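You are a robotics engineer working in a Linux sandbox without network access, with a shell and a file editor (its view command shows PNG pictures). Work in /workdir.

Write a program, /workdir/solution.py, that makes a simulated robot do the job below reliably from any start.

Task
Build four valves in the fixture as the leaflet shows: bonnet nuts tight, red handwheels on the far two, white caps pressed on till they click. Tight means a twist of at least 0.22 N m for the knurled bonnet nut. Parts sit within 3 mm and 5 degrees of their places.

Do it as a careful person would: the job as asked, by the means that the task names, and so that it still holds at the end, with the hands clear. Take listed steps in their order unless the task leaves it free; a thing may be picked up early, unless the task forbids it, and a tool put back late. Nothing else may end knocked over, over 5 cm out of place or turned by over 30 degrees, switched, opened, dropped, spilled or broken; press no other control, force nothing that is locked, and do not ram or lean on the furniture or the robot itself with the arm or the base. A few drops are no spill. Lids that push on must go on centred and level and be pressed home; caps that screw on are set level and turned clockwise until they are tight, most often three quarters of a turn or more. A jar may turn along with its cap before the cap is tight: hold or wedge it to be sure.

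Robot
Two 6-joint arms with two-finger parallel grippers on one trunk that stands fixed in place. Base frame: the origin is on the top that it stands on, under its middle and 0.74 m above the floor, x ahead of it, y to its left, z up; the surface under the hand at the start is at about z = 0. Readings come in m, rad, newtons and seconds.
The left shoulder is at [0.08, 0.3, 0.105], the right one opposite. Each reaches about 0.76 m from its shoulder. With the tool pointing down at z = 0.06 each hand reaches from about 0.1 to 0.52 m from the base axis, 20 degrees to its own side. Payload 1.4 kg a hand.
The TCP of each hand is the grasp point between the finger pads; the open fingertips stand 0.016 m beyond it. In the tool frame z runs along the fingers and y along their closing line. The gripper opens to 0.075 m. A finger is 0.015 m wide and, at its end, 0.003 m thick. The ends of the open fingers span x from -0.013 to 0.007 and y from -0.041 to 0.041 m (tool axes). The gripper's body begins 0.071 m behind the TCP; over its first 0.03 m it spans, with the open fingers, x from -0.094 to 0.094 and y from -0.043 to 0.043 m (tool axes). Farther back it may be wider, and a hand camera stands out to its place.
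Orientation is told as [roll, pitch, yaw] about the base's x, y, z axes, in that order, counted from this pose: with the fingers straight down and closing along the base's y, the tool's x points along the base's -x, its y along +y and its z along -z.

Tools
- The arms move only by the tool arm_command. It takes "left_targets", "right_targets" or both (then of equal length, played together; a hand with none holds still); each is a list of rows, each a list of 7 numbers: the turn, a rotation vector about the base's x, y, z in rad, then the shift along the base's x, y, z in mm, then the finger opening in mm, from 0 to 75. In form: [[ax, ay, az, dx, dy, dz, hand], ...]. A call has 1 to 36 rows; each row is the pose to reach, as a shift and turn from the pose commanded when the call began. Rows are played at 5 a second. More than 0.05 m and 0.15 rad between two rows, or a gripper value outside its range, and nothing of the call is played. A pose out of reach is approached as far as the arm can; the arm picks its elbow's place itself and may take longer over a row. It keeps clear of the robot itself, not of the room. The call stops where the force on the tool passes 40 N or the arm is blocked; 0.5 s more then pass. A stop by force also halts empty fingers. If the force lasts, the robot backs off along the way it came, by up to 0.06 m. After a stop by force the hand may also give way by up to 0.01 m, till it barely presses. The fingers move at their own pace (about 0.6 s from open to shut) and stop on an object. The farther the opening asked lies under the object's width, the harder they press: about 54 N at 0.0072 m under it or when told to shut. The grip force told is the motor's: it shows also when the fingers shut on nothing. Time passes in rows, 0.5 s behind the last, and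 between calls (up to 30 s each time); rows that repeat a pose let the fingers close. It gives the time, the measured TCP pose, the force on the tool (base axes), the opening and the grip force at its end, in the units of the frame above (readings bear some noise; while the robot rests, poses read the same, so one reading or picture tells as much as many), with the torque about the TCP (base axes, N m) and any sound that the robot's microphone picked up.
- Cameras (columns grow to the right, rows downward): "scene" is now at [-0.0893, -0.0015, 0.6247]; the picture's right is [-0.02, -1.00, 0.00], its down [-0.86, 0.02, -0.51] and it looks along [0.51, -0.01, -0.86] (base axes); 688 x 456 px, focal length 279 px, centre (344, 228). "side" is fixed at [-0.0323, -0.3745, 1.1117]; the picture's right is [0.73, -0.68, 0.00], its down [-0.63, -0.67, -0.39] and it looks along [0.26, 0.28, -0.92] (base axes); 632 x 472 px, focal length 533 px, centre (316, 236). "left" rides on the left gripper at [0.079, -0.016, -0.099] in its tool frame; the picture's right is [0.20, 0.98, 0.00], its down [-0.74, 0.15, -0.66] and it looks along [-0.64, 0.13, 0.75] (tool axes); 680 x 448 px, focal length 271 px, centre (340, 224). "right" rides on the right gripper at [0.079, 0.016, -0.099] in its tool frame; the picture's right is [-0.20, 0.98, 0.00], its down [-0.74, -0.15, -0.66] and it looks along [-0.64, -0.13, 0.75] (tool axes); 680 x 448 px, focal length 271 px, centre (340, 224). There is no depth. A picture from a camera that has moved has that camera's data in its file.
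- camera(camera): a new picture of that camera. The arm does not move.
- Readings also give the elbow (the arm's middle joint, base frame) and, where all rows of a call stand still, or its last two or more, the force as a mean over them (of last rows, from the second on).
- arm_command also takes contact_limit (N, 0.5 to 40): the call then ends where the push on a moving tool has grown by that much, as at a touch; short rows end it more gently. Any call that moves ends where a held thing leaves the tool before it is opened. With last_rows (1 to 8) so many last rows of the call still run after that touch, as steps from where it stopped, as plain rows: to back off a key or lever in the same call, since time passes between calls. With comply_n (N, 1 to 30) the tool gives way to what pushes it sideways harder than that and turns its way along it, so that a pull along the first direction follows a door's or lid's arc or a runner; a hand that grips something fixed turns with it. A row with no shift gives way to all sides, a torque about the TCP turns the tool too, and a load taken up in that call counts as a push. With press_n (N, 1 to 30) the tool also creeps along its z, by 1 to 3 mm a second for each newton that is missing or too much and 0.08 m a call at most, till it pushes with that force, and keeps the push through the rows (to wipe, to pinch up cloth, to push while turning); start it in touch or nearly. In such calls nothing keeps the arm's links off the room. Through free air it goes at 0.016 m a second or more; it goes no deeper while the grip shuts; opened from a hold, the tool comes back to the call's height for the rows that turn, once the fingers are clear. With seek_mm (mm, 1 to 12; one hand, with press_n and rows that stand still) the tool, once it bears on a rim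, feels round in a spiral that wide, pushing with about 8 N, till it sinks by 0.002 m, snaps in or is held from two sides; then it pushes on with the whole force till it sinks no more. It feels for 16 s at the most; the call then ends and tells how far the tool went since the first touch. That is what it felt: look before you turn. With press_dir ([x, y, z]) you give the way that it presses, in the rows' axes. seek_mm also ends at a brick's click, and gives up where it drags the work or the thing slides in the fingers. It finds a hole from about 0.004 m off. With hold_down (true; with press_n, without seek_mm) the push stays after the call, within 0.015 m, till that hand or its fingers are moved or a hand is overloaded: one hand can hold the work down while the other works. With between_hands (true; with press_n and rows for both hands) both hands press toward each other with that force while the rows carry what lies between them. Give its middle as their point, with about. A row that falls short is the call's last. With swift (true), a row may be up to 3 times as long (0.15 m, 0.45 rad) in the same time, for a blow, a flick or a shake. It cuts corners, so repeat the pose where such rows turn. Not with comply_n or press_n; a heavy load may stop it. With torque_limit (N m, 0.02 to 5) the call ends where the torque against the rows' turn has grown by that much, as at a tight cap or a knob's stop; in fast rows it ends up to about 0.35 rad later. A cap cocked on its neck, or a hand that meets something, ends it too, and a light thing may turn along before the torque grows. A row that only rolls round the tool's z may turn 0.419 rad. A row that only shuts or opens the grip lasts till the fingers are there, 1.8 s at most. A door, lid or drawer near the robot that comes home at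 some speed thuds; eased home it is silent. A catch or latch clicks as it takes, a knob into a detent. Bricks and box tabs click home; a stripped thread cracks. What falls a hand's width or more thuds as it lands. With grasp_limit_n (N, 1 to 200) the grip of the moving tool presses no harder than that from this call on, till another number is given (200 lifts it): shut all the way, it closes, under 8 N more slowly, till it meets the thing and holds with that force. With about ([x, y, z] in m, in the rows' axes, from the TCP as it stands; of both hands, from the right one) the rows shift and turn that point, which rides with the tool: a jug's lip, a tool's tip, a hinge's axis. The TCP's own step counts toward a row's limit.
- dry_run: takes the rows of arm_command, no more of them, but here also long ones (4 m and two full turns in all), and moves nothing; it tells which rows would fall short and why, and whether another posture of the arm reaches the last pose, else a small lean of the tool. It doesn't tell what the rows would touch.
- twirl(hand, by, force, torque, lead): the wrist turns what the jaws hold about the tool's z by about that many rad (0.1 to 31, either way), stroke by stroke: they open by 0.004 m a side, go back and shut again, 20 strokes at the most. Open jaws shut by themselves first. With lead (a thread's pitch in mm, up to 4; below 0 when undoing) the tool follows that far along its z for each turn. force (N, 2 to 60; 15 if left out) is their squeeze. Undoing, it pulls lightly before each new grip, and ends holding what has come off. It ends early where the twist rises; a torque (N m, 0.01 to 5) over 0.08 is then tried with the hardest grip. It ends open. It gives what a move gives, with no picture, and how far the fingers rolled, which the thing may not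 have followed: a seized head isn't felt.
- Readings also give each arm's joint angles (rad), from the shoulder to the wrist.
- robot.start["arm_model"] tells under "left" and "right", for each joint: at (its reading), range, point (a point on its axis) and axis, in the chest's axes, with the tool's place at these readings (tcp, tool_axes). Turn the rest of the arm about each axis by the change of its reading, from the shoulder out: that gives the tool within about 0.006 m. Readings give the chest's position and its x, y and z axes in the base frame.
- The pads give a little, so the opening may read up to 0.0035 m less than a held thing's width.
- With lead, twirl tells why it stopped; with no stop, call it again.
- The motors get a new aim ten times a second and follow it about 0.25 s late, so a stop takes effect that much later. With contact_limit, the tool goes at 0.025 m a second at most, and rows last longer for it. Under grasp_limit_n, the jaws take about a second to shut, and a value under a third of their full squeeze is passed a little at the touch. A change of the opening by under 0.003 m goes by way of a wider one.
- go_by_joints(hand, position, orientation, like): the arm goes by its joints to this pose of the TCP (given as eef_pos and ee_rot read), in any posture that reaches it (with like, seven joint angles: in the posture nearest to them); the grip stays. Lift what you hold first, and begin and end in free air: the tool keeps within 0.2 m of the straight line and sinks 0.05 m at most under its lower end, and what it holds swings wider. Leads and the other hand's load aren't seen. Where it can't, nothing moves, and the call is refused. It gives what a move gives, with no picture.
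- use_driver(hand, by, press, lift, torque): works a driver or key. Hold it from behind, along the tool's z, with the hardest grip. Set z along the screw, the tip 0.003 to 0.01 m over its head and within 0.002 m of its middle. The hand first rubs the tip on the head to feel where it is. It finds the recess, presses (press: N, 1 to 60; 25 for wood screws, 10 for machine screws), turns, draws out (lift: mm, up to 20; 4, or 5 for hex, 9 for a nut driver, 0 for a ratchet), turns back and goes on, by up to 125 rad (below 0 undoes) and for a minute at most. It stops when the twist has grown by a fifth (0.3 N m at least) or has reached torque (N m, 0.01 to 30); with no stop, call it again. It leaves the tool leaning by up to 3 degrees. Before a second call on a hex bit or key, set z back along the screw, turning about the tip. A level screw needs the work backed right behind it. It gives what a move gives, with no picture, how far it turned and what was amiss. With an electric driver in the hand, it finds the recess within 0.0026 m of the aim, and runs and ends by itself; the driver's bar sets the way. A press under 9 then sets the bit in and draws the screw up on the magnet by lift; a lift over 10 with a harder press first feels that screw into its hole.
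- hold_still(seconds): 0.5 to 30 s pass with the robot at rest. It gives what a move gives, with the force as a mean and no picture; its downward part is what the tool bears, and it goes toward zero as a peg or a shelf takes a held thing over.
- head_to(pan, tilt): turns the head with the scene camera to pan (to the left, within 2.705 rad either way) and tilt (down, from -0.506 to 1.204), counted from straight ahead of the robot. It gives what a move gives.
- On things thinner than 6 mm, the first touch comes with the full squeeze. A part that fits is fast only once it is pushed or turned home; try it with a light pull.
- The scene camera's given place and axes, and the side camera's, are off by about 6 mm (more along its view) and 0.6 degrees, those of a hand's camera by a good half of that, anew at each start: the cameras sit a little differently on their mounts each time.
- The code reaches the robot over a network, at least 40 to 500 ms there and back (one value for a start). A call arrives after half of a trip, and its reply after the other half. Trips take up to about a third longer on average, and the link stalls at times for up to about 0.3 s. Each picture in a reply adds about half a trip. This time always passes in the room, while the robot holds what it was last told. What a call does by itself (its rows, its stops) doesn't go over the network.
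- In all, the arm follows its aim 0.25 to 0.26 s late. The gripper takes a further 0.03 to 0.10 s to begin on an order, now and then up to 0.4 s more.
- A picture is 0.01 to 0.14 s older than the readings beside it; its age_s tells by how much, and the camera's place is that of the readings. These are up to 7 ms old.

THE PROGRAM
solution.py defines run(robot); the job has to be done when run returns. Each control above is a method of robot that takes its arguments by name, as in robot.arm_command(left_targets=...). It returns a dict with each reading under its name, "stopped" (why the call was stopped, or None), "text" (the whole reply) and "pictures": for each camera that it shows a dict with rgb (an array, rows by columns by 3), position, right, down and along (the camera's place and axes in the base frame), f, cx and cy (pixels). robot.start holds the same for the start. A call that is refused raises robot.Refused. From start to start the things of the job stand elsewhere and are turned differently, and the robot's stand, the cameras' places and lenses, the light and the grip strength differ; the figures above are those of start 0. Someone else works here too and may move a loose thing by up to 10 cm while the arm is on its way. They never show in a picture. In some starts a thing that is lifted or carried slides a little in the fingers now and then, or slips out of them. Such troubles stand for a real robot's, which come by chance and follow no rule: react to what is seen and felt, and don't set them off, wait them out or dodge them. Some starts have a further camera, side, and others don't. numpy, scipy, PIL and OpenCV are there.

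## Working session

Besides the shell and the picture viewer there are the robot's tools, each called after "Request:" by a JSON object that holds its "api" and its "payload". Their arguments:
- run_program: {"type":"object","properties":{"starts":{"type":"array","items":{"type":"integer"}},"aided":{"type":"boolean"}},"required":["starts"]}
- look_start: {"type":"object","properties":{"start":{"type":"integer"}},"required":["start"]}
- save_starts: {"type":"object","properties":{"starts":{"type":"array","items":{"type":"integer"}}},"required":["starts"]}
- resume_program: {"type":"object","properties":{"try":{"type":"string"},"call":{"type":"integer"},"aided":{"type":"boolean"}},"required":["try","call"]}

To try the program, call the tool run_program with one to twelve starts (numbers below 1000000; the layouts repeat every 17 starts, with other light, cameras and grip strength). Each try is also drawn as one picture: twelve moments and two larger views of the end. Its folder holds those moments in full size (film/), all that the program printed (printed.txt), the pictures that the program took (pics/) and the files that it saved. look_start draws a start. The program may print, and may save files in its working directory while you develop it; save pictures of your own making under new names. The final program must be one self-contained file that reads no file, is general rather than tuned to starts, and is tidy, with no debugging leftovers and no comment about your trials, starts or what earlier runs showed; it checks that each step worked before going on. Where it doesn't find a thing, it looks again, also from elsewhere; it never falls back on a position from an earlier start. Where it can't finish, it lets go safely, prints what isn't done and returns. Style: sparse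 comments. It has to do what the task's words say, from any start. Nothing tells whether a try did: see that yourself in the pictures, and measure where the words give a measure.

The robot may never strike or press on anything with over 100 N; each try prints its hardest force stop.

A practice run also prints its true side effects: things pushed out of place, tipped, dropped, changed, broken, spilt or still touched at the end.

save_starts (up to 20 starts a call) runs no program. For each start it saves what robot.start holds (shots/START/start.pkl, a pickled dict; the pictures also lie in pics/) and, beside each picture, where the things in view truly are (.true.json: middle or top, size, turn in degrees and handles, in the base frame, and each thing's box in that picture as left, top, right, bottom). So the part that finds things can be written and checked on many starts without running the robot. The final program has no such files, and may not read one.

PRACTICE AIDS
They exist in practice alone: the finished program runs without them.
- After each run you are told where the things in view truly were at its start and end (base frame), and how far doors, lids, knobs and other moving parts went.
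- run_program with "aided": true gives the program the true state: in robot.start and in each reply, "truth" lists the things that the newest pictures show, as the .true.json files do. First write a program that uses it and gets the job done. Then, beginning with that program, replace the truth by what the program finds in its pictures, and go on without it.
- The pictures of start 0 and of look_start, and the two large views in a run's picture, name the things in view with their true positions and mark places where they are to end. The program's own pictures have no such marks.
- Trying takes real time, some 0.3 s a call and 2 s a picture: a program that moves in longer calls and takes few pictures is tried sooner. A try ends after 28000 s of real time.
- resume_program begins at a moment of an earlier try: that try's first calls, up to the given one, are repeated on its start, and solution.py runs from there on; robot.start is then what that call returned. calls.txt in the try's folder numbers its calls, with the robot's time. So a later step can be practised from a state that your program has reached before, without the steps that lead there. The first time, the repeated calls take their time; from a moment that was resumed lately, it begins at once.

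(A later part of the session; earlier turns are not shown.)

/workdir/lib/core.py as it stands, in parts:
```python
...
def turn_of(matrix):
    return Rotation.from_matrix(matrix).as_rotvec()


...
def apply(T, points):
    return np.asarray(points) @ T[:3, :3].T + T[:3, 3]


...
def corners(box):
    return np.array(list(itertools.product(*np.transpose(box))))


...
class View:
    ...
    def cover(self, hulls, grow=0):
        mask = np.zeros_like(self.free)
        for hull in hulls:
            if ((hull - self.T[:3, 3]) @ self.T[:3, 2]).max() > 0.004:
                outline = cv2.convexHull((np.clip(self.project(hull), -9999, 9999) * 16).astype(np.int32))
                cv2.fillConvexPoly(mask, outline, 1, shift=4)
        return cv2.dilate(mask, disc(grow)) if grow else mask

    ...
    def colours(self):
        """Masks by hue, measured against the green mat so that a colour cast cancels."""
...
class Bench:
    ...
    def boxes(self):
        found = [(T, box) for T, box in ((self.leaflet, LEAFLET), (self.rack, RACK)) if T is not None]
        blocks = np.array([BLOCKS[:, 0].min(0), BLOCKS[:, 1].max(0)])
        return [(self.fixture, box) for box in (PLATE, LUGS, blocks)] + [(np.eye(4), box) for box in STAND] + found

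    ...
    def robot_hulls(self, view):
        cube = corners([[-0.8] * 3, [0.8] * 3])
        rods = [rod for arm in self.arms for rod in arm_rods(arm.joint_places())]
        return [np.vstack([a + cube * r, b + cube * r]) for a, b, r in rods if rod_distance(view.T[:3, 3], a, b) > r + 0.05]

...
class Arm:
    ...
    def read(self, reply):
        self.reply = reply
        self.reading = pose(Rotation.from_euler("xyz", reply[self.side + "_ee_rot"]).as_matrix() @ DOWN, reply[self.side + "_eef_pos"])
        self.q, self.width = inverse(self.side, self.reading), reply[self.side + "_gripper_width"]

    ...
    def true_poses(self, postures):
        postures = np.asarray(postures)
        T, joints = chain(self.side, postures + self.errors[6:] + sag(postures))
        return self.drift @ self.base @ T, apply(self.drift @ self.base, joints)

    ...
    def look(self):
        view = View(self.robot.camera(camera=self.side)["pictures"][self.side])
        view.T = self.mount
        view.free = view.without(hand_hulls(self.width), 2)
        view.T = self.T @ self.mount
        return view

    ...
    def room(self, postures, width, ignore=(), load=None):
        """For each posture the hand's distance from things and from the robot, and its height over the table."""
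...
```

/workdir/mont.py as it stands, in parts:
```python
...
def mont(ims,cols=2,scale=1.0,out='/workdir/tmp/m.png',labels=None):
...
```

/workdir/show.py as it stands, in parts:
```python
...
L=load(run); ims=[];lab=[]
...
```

```bash
cd /workdir && cat src/d_arm.py src/e_survey.py solution.py lib/dbg.py build.py
```

```text
# ---------------------------------------------------------------- one arm

ERROR_MEAN = np.array([0, -0.015, 0] + [0] * 9)
ERROR_SPREAD = np.array([0.008, 0.01, 0.02, 0.015, 0.015, 0.008] + [0.01] * 3 + [0.06] * 3)


class Trouble(Exception):
    """A step went wrong and has to be tried afresh."""


def sag(q):
    return np.sin(q @ np.array([[0, 0, 0], [1, 1, 0], [0, 1, 0], [0, 1, 0], [0, 0, 1], [0, 0, 0]])) @ \
        np.array([[0, 0.006, 0, 0, 0, 0], [0, 0, 0, -0.01, 0, 0], [0, 0, 0, 0, -0.008, 0]])


class Arm:
    """Poses are true ones, in the bench's frame. The arm's errors (base pose, joint zeros) are learnt from pictures
    of the fixture."""

    def __init__(self, robot, side):
        self.robot, self.side, self.outward = robot, side, 1 if side == "left" else -1
        self.bench = self.held = None
        self.read(robot.start)
        self.aim, self.opening = self.reading, min(self.width, 0.075)
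        self.mount = inv(self.reading) @ View(robot.start["pictures"][side]).T
        self.sightings, self.drift = [], np.eye(4)
        self.use_errors(ERROR_MEAN)
        self.rest = np.array([1.7 * self.outward, -0.2, 0.32, -0.2, 0, 0])

    def read(self, reply):
        self.reply = reply
        self.reading = pose(Rotation.from_euler("xyz", reply[self.side + "_ee_rot"]).as_matrix() @ DOWN, reply[self.side + "_eef_pos"])
        self.q, self.width = inverse(self.side, self.reading), reply[self.side + "_gripper_width"]

    def use_errors(self, errors):
        self.errors, self.base = errors, moved(np.eye(4), errors[:6], BASES[self.side] * [1, 1, 0] + [0.25, 0, 0])

    def true_poses(self, postures):
        postures = np.asarray(postures)
        T, joints = chain(self.side, postures + self.errors[6:] + sag(postures))
        return self.drift @ self.base @ T, apply(self.drift @ self.base, joints)

    @property
    def T(self):
        return self.true_poses([self.q])[0][0]

    def joint_places(self):
        return self.true_poses([self.q])[1][0]

    def posture(self, T):
        q = inverse(self.side, inv(self.drift @ self.base) @ np.asarray(T)) - self.errors[6:]
        return q - sag(q - sag(q))

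    def learn(self, camera):
        self.sightings.append((self.q, camera @ inv(self.mount)))
        postures, seen = (np.array(column) for column in zip(*self.sightings))

        def misfit(errors):
            self.use_errors(errors)
            T = self.true_poses(postures)[0]
            return np.r_[turn_of(T[:, :3, :3] @ seen[:, :3, :3].transpose(0, 2, 1)).ravel() / 0.004,
                         (T - seen)[:, :3, 3].ravel() / 0.001, (errors - ERROR_MEAN) / ERROR_SPREAD]

        self.drift = np.eye(4)
        self.use_errors(least_squares(misfit, self.errors, x_scale=ERROR_SPREAD, loss="soft_l1", f_scale=2, max_nfev=20).x)

    # ---- seeing

    def look(self):
        view = View(self.robot.camera(camera=self.side)["pictures"][self.side])
        view.T = self.mount
        view.free = view.without(hand_hulls(self.width), 2)
        view.T = self.T @ self.mount
        return view

    def fit_mount(self):
        """Finds where the camera sits on the hand from the outline of the open fingers."""
        view = View(self.robot.camera(camera=self.side)["pictures"][self.side])
        view.T = np.eye(4)
        rows = open_finger_edges(self.width)
        shifts = grid(1, 0.2, np.diag([0.005, 0.005, 0.014]))
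        start, _ = best_shift(view, lambda eye: rows, inv(self.mount), shifts, view.free)
        T, share, _ = fit_edges(view, lambda eye: rows, inv(self.mount), [0.004] * 3 + [0.002, 0.002, 0.005], view.free,
                                start, np.zeros(3))
        return share, inv(T)

    def sight_fixture(self, view, rough=False):
        """The camera's true pose as the fixture's blocks show it, or None."""
        hulls = [hull for thing in self.bench.mounted() + self.bench.loose for hull in thing.hulls()]
        free = view.without(hulls + [apply(self.T, hull) for hull in (self.held.hulls() if self.held else [])])
        tries = [(np.zeros(3), 0.008)] * (not rough) + [(np.zeros(3), 0.04)] + [(0.06 * s * d, 0.04) for d in np.eye(3) for s in (1, -1)]
        best = (None, 0.5, 0)
        for lean, reach in tries:
            guess = moved(self.bench.fixture, np.r_[lean, 0, 0, 0], view.T[:3, 3])
            start, _ = best_shift(view, block_edges, guess, grid(reach, 0.002), free)
            fit = fit_edges(view, block_edges, self.bench.fixture, np.repeat([0.1, 0.03] if rough else [0.01, 0.003], 3), free,
                            start, self.T[:3, 3], (10, 8, 6) * rough + (4, 3, 2, 1.5, 1.5))
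            if fit[1] > best[1] and fit[2] > 35:
                best = fit
            if best[1] > 0.68:
                break
        return None if best[0] is None else self.bench.fixture @ inv(best[0]) @ view.T

    def look_at_fixture(self):
        """A picture whose pose, like the arm's from now on, is set right by the fixture if it shows."""
        view = self.look()
        camera = self.sight_fixture(view)
        if camera is not None:
            self.drift, view.T = camera @ inv(view.T) @ self.drift, camera
        return view

    # ---- moving

    def play(self, postures, opening=None, **options):
        """Sends one row per posture; tells whether all of them ran."""
        self.opening = self.opening if opening is None else min(opening, 0.075)
        poses, last = [], self.aim
        for T in chain(self.side, np.asarray(postures))[0]:
            steps = max(np.linalg.norm(T[:3, 3] - last[:3, 3]) / 0.048, np.linalg.norm(turn_of(T[:3, :3] @ last[:3, :3].T)) / 0.145)
            poses += between(last, T, int(steps) + 1)
            last = T
        for k in range(0, len(poses), 36):
            rows = [np.r_[turn_of(T[:3, :3] @ self.aim[:3, :3].T), (T[:3, 3] - self.aim[:3, 3]) * 1000, self.opening * 1000].tolist()
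                    for T in poses[k:k + 36]]
            self.read(self.robot.arm_command(**{self.side + "_targets": rows}, **options))
            if self.reply["stopped"] or "out of reach" in self.reply["text"]:
                self.aim = self.reading
                return False
            self.aim = poses[k:k + 36][-1]
        return True

    def aimed(self):
        return self.true_poses([inverse(self.side, self.aim)])[0][0]

    def follow(self, poses, opening=None, **options):
        postures = self.posture(poses)
        if slack(postures).min() < -0.01:
            raise Trouble("the way is out of reach")
        return self.play(postures, opening, **options)

    def line(self, T, step=0.01, opening=None, **options):
        start = self.aimed()
        return self.follow(between(start, T, int(np.linalg.norm(T[:3, 3] - start[:3, 3]) / step) + 1), opening, **options)

    def grip(self, opening, **options):
        return self.play([inverse(self.side, self.aim)], opening, **options)

    def settle(self, T, tolerance, point=(0, 0, 0), tries=6):
        """Nudges the command until a point of the tool is where the pose has it, for the joints stick and give."""
        for k in range(tries):
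            miss = apply(T, point) - apply(self.T, point)
            if np.linalg.norm(miss * [1, 1, 0.6]) < tolerance:
                return True
            self.follow([pose(p=miss * 0.85) @ self.aimed()])
        return False

    def room(self, postures, width, ignore=(), load=None):
        """For each posture the hand's distance from things and from the robot, and its height over the table."""
        T, joints = self.true_poses(postures)
        balls = hand_balls(width)
        if load is not None:
            balls = np.vstack([balls, np.c_[load, np.zeros(len(load))]])
        points = np.einsum("nij,bj->nbi", T[:, :3, :3], balls[:, :3]) + T[:, None, :3, 3]
        nearest = self.bench.distance(points, ignore)
        others = [rod for arm in self.bench.arms if arm is not self for rod in arm_rods(arm.joint_places())]
        for a, b, radius in arm_rods(joints[:, None])[:2] + others:
            nearest = np.minimum(nearest, rod_distance(points, a, b) - radius - 0.005)
        return (nearest - balls[:, 3]).min(1), (points[..., 2] - balls[:, 3]).min(1)

    def raised(self, q, height):
        """A posture near q with the hand at about that height: the tool leans and draws in as far as needed."""
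        T = self.true_poses([q])[0][0]
        if T[2, 3] >= height:
            return q
        across, outward = rot_z(q[0])[:, 1], rot_z(q[0])[:, 0]
        tries = sorted(itertools.product(np.arange(0, 0.7, 0.07), np.arange(0, 0.12, 0.02)), key=lambda t: t[0] + 12 * t[1])
        postures = self.posture([pose(turn(-lean * across) @ T[:3, :3], [*T[:2, 3], height] - back * outward) for lean, back in tries])
        good = slack(postures) > 0.02
        return postures[good.argmax()] if good.any() else q

    def travel(self, goal, opening=None):
        """Goes to a posture by the quickest of some ways over and around things that keeps clear of them."""
        start = inverse(self.side, self.aim)
        load = apply(self.held.T, self.held.shape.points[::5]) if self.held else None
        width = max(self.width, opening or 0)
        ways = [[start, goal]]
        for height in (0.09, 0.13, 0.17, 0.21):
            a, b = self.raised(start, height), self.raised(goal, height)
            ways.append([start, a, b, goal])
        for shoulder in (0.1, 0.45):
            c, d = (np.array([q[0], shoulder, -0.15 - shoulder, -0.1, 0, q[5]]) for q in (a, b))
            ways += [[start, a, (c + d) / 2, b, goal], [start, a, c, d, b, goal], [start, a, c * 0.7, d * 0.7, b, goal]]
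        best = (-1.0, None)
        for way in ways:
            fine = np.vstack([np.linspace(p, q, 2 + int(np.abs(p - q).max() / 0.03)) for p, q in zip(way, way[1:])])
            room = np.minimum(*self.room(fine, width, load=load))
            T = chain(self.side, fine)[0]
            ends = [room[k] + 0.25 * np.linalg.norm(T[:, :3, 3] - T[k, :3, 3], axis=1) - 0.004 for k in (0, -1)]
            spare = (room - np.minimum(np.minimum(*ends), 0.018)).min()
            if spare > best[0]:
                best = spare, fine, T
            if spare >= 0:
                break
        if best[0] < -0.01:
            raise Trouble("no clear way")
        _, fine, T = best
        shifts = np.linalg.norm(np.diff(T[:, :3, 3], axis=0), axis=1)
        turns = np.linalg.norm(turn_of(T[1:, :3, :3] @ T[:-1, :3, :3].transpose(0, 2, 1)), axis=1)
        rows = np.r_[0, np.cumsum(np.max([shifts / 0.04, turns / 0.14, np.abs(np.diff(fine, axis=0)).max(1) / 0.2], 0) + 1e-9)]
        ticks = np.r_[np.arange(0.5, rows[-1] - 0.6, 1), max(rows[-1] - 0.3, 0), rows[-1]]
        if not self.play(np.transpose([np.interp(ticks, rows, angles) for angles in fine.T]), opening):
            raise Trouble("the arm was stopped on its way")

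    def park(self):
        self.drift = np.eye(4)
        if np.abs(self.q - self.rest).max() > 0.1:
            self.travel(self.rest)


# ---------------------------------------------------------------- first look round


def blocks_in_view(arm, T):
    """For tool poses, how many of the fixture's blocks the hand's camera sees beside the fingers."""
    cameras = T @ arm.mount
    local = np.einsum("nji,nbj->nbi", cameras[:, :3, :3], apply(arm.bench.fixture, BLOCKS.mean(1)) - cameras[:, None, :3, 3])
    u, v = np.abs(local[..., 0] / local[..., 2]), local[..., 1] / local[..., 2]
    return ((local[..., 2] > 0) & (u < 1.15) & (v > -0.76) & (v < np.minimum(u - 0.35, 0.3))).sum(1)


def head_view(robot, pan, tilt):
    robot.head_to(pan=float(pan), tilt=tilt)
    return View(robot.camera(camera="scene")["pictures"]["scene"])


def open_bench(robot, arms):
    """Swings both arms aside, high over the parts, and finds the fixture and the leaflet with the head's camera."""
    for arm in arms:
        high = np.r_[arm.q[0], arm.rest[1:]]
        arm.play(np.vstack([np.linspace(arm.q, arm.raised(arm.q, 0.15), 3)[1:], np.linspace(arm.raised(arm.q, 0.15), high, 7)[1:]]), 0.075)
        fits = [arm.fit_mount()]
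        for share in (0.5, 1):
            arm.play(np.linspace(arm.q, high + share * (arm.rest - high), 8)[1:])
            if max(fit[0] for fit in fits) < 0.85:
                fits.append(arm.fit_mount())
        arm.mount = max(fits, key=lambda fit: fit[0])[1]
    for pan in (0, 0.6, -0.6):
        fixture, score = find_fixture(head_view(robot, pan, 0.95))
        if score > 0.5:
            break
    else:
        raise Trouble("the fixture is not in sight")
    view = head_view(robot, np.arctan2(fixture[1, 3], fixture[0, 3] + 0.3), 0.85)
    start, _ = best_shift(view, block_edges, fixture, grid(0.012, 0.002), view.free)
    bench = Bench(fit_edges(view, block_edges, start, [1e-5, 1e-5, 0.03, 0.01, 0.01, 1e-6], view.free, reaches=(1.5, 1.5))[0])
    bench.arms = arms
    for arm in arms:
        arm.bench = bench
    bench.note_leaflet(view)
    bench.note_rack(view, view.colours()["slate"])
    return bench


def calibrate(arm):
    """Shows the fixture to the hand's camera in postures that differ as much as may be, and learns the arm's errors."""
    low, high = [-2, -0.3, -0.9, -0.5, -0.3, -1.7], [2, 0.8, 0.5, -0.1, 0.3, 1.7]
    postures = np.random.default_rng(1).uniform(low, high, (6000, 6))
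    T = arm.true_poses(postures)[0]
    distance = gap((T @ arm.mount)[:, :3, 3], arm.bench.fixture[:3, 3])
    good = (T[:, 2, 3] > 0.125) & (T[:, 2, 3] < 0.21) & (T[:, 2, 2] < -0.9) & (blocks_in_view(arm, T) >= 11)
    postures = postures[good][np.argsort(distance[good])[:150]]
    postures = postures[arm.room(postures, 0.075)[0] > 0.05]
    chosen = [postures[0]]
    while len(chosen) < 10:
        apart = np.linalg.norm((postures[:, None] - np.array(chosen)) * [2, 1, 1, 2, 2, 1], axis=2).min(1)
        chosen.append(postures[apart.argmax()])
    for q in sorted(chosen[:6], key=lambda q: -arm.outward * (q[0] + q[5])) + chosen[6:]:
        if len(arm.sightings) == 6:
            break
        arm.travel(q, 0.01)
        camera = arm.sight_fixture(arm.look(), rough=True)
        if camera is not None:
            arm.learn(camera)
    if len(arm.sightings) < 3:
        raise Trouble(f"the {arm.side} hand's camera does not find the fixture")


def sweep(arm, reach=0.0, roll=0.0):
    """Looks over one arm's side of the bench with its hand's camera."""
    for bearing in np.linspace(-1.3, 1.7, 7):
        q = arm.rest + [arm.outward * bearing - arm.rest[0], reach, -1.3 * reach, 0, 0, roll]
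        if arm.room([q], 0.01)[0][0] > 0.025:
            arm.travel(q, 0.01)
            arm.bench.note(arm.look())
    arm.park()
import os; os.environ['OPENBLAS_NUM_THREADS']='1'
import sys; sys.path.insert(0,'/workdir/lib')
from dbg import *
from core import *
def run(robot):
    robot=Log(robot); t=time.time()
    arms=[Arm(robot,s) for s in BASES]
    bench=open_bench(robot,arms)
    for a in arms:
        calibrate(a); sweep(a)
    pickle.dump(bench,open(f'bench{robot.n}.pkl','wb'))
    print(robot.n,bench.fixture[:2,3],bench.leaflet is not None,bench.rack is not None,[sum(t.kind==k for t in bench.loose) for k in SHAPES],int(time.time()-t),int(time.process_time()))
    for pan in (-0.7,0,0.7): head_view(robot,pan,1.1)
import pickle,time,sys
import numpy as np
np.set_printoptions(precision=4,suppress=True,linewidth=170)
class Log:
    def __init__(s,robot):
        s._r=robot; s.start=robot.start; s.Refused=robot.Refused; s.n=0
        s._f=open('log.pkl','wb'); pickle.dump(('start',{},robot.start),s._f)
    def __getattr__(s,name):
        if name.startswith('__'): raise AttributeError(name)
        def call(**kw):
            o=getattr(s._r,name)(**kw); s.n+=1
            extra=[l for l in o['text'].split('\n') if not l.startswith(('left_','right_','chest','head','clock','stops so','left joints','right joints','taken'))]
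            if extra: print(f'   [{s.n}]',name,extra)
            pickle.dump((name,kw,o),s._f); s._f.flush()
            return o
        return call
    def __reduce__(s): return (type(None),())
import glob,sys
src=''.join(open(f).read() for f in sorted(glob.glob('/workdir/src/*.py')))
open('/workdir/lib/core.py','w').write(src)
```

```bash
cd /workdir && cat runs/005_start0/calls.txt | cut -c1-110 && cat mont.py show.py && ls runs/005_start0 runs/005_start0/pics | head -80; sed -n 1,30p lib/dev.py
```

```text
1 2.3 s arm_command
2 2.5 s camera
3 4.8 s arm_command
4 6.9 s arm_command
5 9.2 s arm_command
6 9.4 s camera
7 11.7 s arm_command
8 13.8 s arm_command
9 15.0 s head_to
10 15.3 s camera
11 16.9 s head_to
12 17.1 s camera
13 21.0 s arm_command
14 21.2 s camera
15 23.5 s arm_command
16 23.7 s camera
17 26.4 s arm_command
18 26.6 s camera
19 30.5 s arm_command
20 30.7 s camera
21 34.4 s arm_command
22 34.6 s camera
23 37.5 s arm_command
24 37.8 s camera
25 41.0 s arm_command
26 41.2 s camera
27 43.0 s arm_command
28 43.2 s camera
29 45.1 s arm_command
30 45.3 s camera
31 47.1 s arm_command
32 47.3 s camera
33 49.1 s arm_command
34 49.3 s camera
35 51.1 s arm_command
36 51.3 s camera
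37 53.1 s arm_command
38 53.3 s camera
39 58.6 s arm_command
40 58.8 s camera
41 61.9 s arm_command
42 62.1 s camera
43 65.5 s arm_command
44 65.7 s camera
45 68.4 s arm_command
46 68.6 s camera
47 72.5 s arm_command
48 72.7 s camera
49 75.8 s arm_command
50 76.0 s camera
51 83.3 s arm_command
52 85.0 s head_to
53 85.2 s camera
54 87.0 s head_to
55 87.2 s camera
56 88.9 s head_to
57 89.1 s camera
import sys,cv2,numpy as np
def mont(ims,cols=2,scale=1.0,out='/workdir/tmp/m.png',labels=None):
    ims=[cv2.imread(i) if isinstance(i,str) else i for i in ims]
    h=max(i.shape[0] for i in ims);w=max(i.shape[1] for i in ims)
    rows=(len(ims)+cols-1)//cols
    m=np.zeros((rows*h,cols*w,3),np.uint8)
    for k,i in enumerate(ims):
        m[k//cols*h:k//cols*h+i.shape[0],k%cols*w:k%cols*w+i.shape[1]]=i if i.ndim==3 else i[...,None]
    if scale!=1: m=cv2.resize(m,None,fx=scale,fy=scale,interpolation=cv2.INTER_AREA if scale<1 else cv2.INTER_CUBIC)
    if labels:
        for k,l in enumerate(labels): cv2.putText(m,str(l),(int(k%cols*w*scale)+3,int(k//cols*h*scale)+13),0,0.45,(0,255,255),1)
    cv2.imwrite(out,m)
if __name__=='__main__':
    mont(sys.argv[3:],int(sys.argv[1]),float(sys.argv[2]),labels=[a.split('/')[-1] for a in sys.argv[3:]])
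import sys; sys.path.insert(0,'/workdir/lib'); sys.path.insert(0,'/workdir')
from dev import *
from mont import mont
import cv2
# show.py run cols scale crop(x0,y0,x1,y1|all) idx...
run,cols,scale,crop=sys.argv[1:5]
L=load(run); ims=[];lab=[]
idx=[]
for a in sys.argv[5:]:
    if '-' in a: x,y=a.split('-'); idx+=range(int(x),min(len(L),int(y)+1))
    else: idx.append(int(a))
for i in idx:
    for c,p in L[i][2].get('pictures',{}).items():
        im=p['rgb'][...,::-1]
        if crop=='flip': im=im[::-1,::-1]
        elif crop!='all':
            x0,y0,x1,y1=map(int,crop.split(',')); im=im[y0:y1,x0:x1]
        ims.append(np.ascontiguousarray(im)); lab.append(f'{i} {c}')
mont(ims,int(cols),float(scale),labels=lab)
runs/005_start0:
bench51.pkl
calls.txt
film
film.png
log.pkl
pics
printed.txt
solution.py

runs/005_start0/pics:
000_left.json
000_left.png
000_right.json
000_right.png
000_scene.json
000_scene.png
000_side.json
000_side.png
002_left.json
002_left.png
007_right.json
007_right.png
012_scene.json
012_scene.png
014_scene.json
014_scene.png
016_left.json
016_left.png
019_left.json
019_left.png
021_left.json
021_left.png
024_left.json
024_left.png
026_left.json
026_left.png
029_left.json
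029_left.png
031_left.json
031_left.png
034_left.json
034_left.png
036_left.json
036_left.png
038_left.json
038_left.png
041_left.json
041_left.png
043_left.json
043_left.png
045_left.json
045_left.png
048_right.json
048_right.png
050_right.json
050_right.png
053_right.json
053_right.png
055_right.json
055_right.png
058_right.json
058_right.png
060_right.json
060_right.png
064_scene.json
064_scene.png
066_scene.json
066_scene.png
068_scene.json
068_scene.png
import pickle,time
from kin import *
np.set_printoptions(precision=4,suppress=True,linewidth=170)
class Log:
    def __init__(s,robot):
        s._r=robot; s.start=robot.start; s.Refused=robot.Refused; s.n=0
        s._f=open('log.pkl','wb'); pickle.dump(('start',{},robot.start),s._f)
    def __getattr__(s,name):
        def call(**kw):
            o=getattr(s._r,name)(**kw); s.n+=1
            pickle.dump((name,kw,o),s._f); s._f.flush()
            return o
        return call
def load(path):
    out=[]
    with open(path if path.endswith('pkl') else f'/workdir/runs/{path}/log.pkl','rb') as f:
        while True:
            try: out.append(pickle.load(f))
            except Exception: return out
MOUNT={'left':pose(turn([-0.599,-0.489,1.304]),[0.079,-0.0163,-0.099]),'right':pose(turn([-0.515,-0.633,1.690]),[0.079,0.0163,-0.099])}
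class SArm:
    def __init__(s,robot,side):
        s.r=robot; s.side=side; s.cmd=pose_of(side,robot.start); s.g=robot.start[side+'_gripper_width']*1000; s.o=robot.start; s.T=s.cmd.copy()
    def play(s,poses,g=None,**kw):
        if g is not None: s.g=g
        for k in range(0,len(poses),36):
            part=poses[k:k+36]
            rows=[[float(x) for x in (*turn_of(T[:3,:3]@s.cmd[:3,:3].T),*((T[:3,3]-s.cmd[:3,3])*1000),min(75,s.g))] for T in part]
            o=s.o=s.r.arm_command(**{s.side+'_targets':rows},**kw)
            s.T=pose_of(s.side,o); s.cmd=part[-1].copy()
```

```bash
cd /workdir && cat >> lib/dbg.py <<'EOF'
def load(path):
    out=[]
    with open(path if path.endswith('pkl') else f'/workdir/runs/{path}/log.pkl','rb') as f:
        while True:
            try: out.append(pickle.load(f))
            except Exception: return out
class Done(Exception): pass
class Replay:
    class Refused(Exception): pass
    def __init__(s,L,n=0): s.L=L; s.n=n; s.start=L[0][2]
    def __getattr__(s,name):
        if name.startswith('__'): raise AttributeError(name)
        def call(**kw):
            s.n+=1
            if s.n>=len(s.L) or s.L[s.n][0]!=name: raise Done(f'{s.n} {name}')
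            return s.L[s.n][2]
        return call
    def __reduce__(s): return (type(None),())
EOF
cat > tmp/t1.py <<'EOF'
import sys; sys.path[:0]=['/workdir/lib','/workdir']
from dbg import *
from core import *
from mont import mont
b=pickle.load(open('runs/005_start0/bench51.pkl','rb'))
print(b.fixture,b.leaflet)
for a in b.arms:
    print(a.side,len(a.sightings),a.errors*1000)
    for q,S in a.sightings:
        T=a.true_poses([q])[0][0]
        print(q,turn_of(T[:3,:3]@S[:3,:3].T)*1000,(T-S)[:3,3]*1000)
    print(a.mount)
EOF
python3 tmp/t1.py; python3 show.py 005_start0 3 0.6 all 10 12 14 20 26 28 30 32 34 36 38 55
```

```text
[[ 0.9999  0.0116  0.      0.3259]
 [-0.0116  0.9999 -0.     -0.046 ]
 [-0.      0.      1.     -0.    ]
 [ 0.      0.      0.      1.    ]] [[ 0.8465  0.1184  0.519   0.5847]
 [-0.1009  0.993  -0.0619 -0.0631]
 [-0.5227  0.      0.8525  0.    ]
 [ 0.      0.      0.      1.    ]]
left 6 [  4.2053 -14.0102 -11.8858   0.8251   2.6848   4.7382  -2.6111   4.8226   4.8727 -39.9605  15.417  -27.0259]
[-0.7798 -0.2627  0.4212 -0.1971 -0.0748  1.272 ] [ 4.7928 -1.9518 -1.0567] [-0.4517 -0.3568  0.5593]
[-0.2339 -0.2246  0.2254 -0.3023 -0.2137  0.1639] [ 3.9947 -4.3886  4.1307] [-0.3003  0.0911  0.7034]
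[-0.9321  0.713  -0.7918 -0.1182 -0.1664  0.1811] [-1.247  -1.9325  0.4306] [ 0.1705 -0.0262 -0.6857]
[ 0.3788  0.0052 -0.005  -0.261  -0.2643 -1.2702] [-2.2204 -0.2205  0.5636] [ 0.7532 -0.3443 -1.2887]
[-0.4342  0.623  -0.815  -0.1923 -0.1689 -1.445 ] [-0.2827  0.5844 -1.5645] [-0.9476  0.2484  0.2488]
[-1.1707  0.3074 -0.2176 -0.2609  0.2347 -1.4985] [-2.3522  8.0271 -1.855 ] [0.7662 0.3737 0.2131]
[[ 0.204  -0.7394 -0.6416  0.0781]
 [ 0.979   0.1562  0.1313 -0.0166]
 [ 0.0031 -0.6549  0.7557 -0.0997]
 [ 0.      0.      0.      1.    ]]
right 6 [ -1.5778 -11.9116  -2.2315  20.8359   9.2257  -1.9573   0.4454  -0.5625   4.029   78.2489 -32.029   28.5421]
[ 0.5283  0.5332 -0.3807 -0.4287  0.2523 -1.6499] [-1.1947 -5.0407 -1.4236] [-0.1313  0.4258 -0.0666]
[ 1.1311  0.6109 -0.8569 -0.1449 -0.1145 -0.8721] [ 4.1236 -4.9211  3.6294] [-0.4722  0.486  -0.2542]
[ 0.2252  0.081  -0.121  -0.1403 -0.0523  0.1685] [ 4.2049 -0.7287 -0.622 ] [-0.1482 -0.3457 -0.0801]
[-0.7354  0.0235  0.0184 -0.1238  0.095   1.5166] [ 3.038   3.7786 -0.5389] [-0.0688  0.1051  0.9854]
[ 1.0647  0.0186  0.083  -0.4519 -0.2287  0.2456] [3.2106 0.585  3.3961] [-0.3035  0.133   0.0413]
[ 0.9802  0.4136 -0.5222 -0.1638 -0.0496  1.6053] [-6.6677  3.849  -2.883 ] [ 1.2034 -0.9056 -0.5122]
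[[-0.2034 -0.7387 -0.6426  0.0819]
 [ 0.9791 -0.1546 -0.1322  0.0167]
 [-0.0017 -0.656   0.7547 -0.1046]
 [ 0.      0.      0.      1.    ]]
```

View /workdir/tmp/m.png

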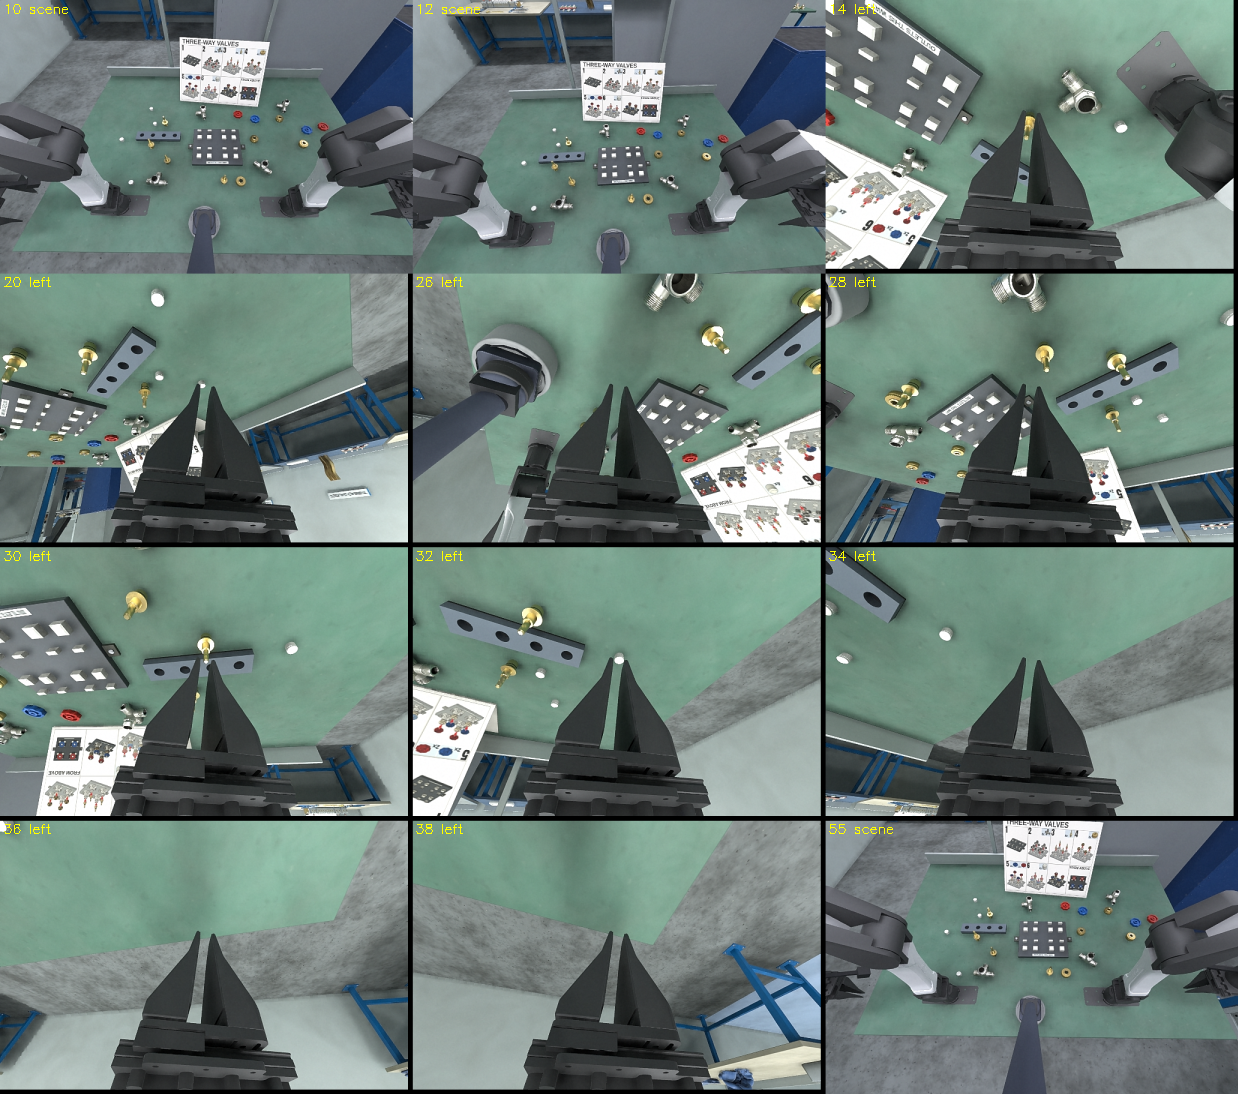

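```bash
cd /workdir && cat > tmp/t2.py <<'EOF'
import sys; sys.path[:0]=['/workdir/lib','/workdir']
from dbg import *
from core import *
from mont import mont
L=load('005_start0')
b=pickle.load(open('runs/005_start0/bench51.pkl','rb'))
a=b.arms[0]; b.arms[1].read(L[25][2])
ims=[]
for n in (28,30,55):
    if n<52:
        a.read(L[n-1][2]); a.robot=Replay(L,n-1); v=a.look()
    else:
        a.read(L[51][2]); v=View(L[n][2]['pictures']['scene'])
    m=v.colours()
    fixed = [apply(T, corners(box + [[-0.004], [0.004]])) for T, box in b.boxes()]
    print([v.cover([h]).mean().round(2) for h in fixed],[v.cover([h]).mean().round(2) for h in b.robot_hulls(v)],v.free.mean(),{k:x.mean().round(3) for k,x in m.items()})
    im=np.zeros_like(v.rgb)
    for k,c in dict(mat=(0,90,0),slate=(120,60,60),grey=(128,128,128),white=(255,255,255),red=(0,0,255),blue=(255,0,0),brass=(0,200,255)).items(): im[m[k]>0]=c
    ims+=[v.rgb[...,::-1],im]
mont(ims,2,0.9)
r=b.arms[1]; r.read(L[49][2]); a.read(L[49][2])
for bearing in np.linspace(-1.3, 1.7, 7):
    q = r.rest + [r.outward * bearing - r.rest[0], 0,0, 0, 0, 0]
    print(q,r.room([q],0.01))
EOF
python3 tmp/t2.py
```

```text
[np.float64(0.05), np.float64(0.01), np.float64(0.04), np.float64(0.01), np.float64(0.03), np.float64(0.0), np.float64(0.01), np.float64(0.11)] [np.float64(0.0), np.float64(1.0), np.float64(1.0), np.float64(0.0), np.float64(0.01), np.float64(0.0), np.float64(0.0), np.float64(0.0), np.float64(0.0)] 0.7407858455882353 {'red': np.float64(0.001), 'blue': np.float64(0.03), 'brass': np.float64(0.014), 'mat': np.float64(0.562), 'slate': np.float64(0.022), 'grey': np.float64(0.358), 'white': np.float64(0.039)}
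[np.float64(0.09), np.float64(0.03), np.float64(0.06), np.float64(0.0), np.float64(0.0), np.float64(0.0), np.float64(0.0), np.float64(0.14)] [np.float64(0.0), np.float64(1.0), np.float64(1.0), np.float64(0.0), np.float64(0.0), np.float64(0.0), np.float64(0.0), np.float64(0.0), np.float64(0.0)] 0.7407858455882353 {'red': np.float64(0.002), 'blue': np.float64(0.008), 'brass': np.float64(0.008), 'mat': np.float64(0.52), 'slate': np.float64(0.007), 'grey': np.float64(0.443), 'white': np.float64(0.074)}
[np.float64(0.02), np.float64(0.01), np.float64(0.01), np.float64(0.18), np.float64(0.01), np.float64(0.01), np.float64(0.01), np.float64(0.07)] [np.float64(0.01), np.float64(0.06), np.float64(0.04), np.float64(0.0), np.float64(0.04), np.float64(0.01), np.float64(0.06), np.float64(0.05), np.float64(0.0), np.float64(0.06)] 0.9782359241126071 {'red': np.float64(0.001), 'blue': np.float64(0.036), 'brass': np.float64(0.004), 'mat': np.float64(0.329), 'slate': np.float64(0.024), 'grey': np.float64(0.6), 'white': np.float64(0.075)}
[ 1.3  -0.2   0.32 -0.2   0.    0.  ] (array([0.0174]), array([0.1325]))
[ 0.8  -0.2   0.32 -0.2   0.    0.  ] (array([0.0174]), array([0.1335]))
[ 0.3  -0.2   0.32 -0.2   0.    0.  ] (array([0.0174]), array([0.1341]))
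[-0.2  -0.2   0.32 -0.2   0.    0.  ] (array([0.0174]), array([0.1343]))
[-0.7  -0.2   0.32 -0.2   0.    0.  ] (array([0.0174]), array([0.134]))
[-1.2  -0.2   0.32 -0.2   0.    0.  ] (array([0.0174]), array([0.1332]))
[-1.7  -0.2   0.32 -0.2   0.    0.  ] (array([0.0174]), array([0.1322]))
```

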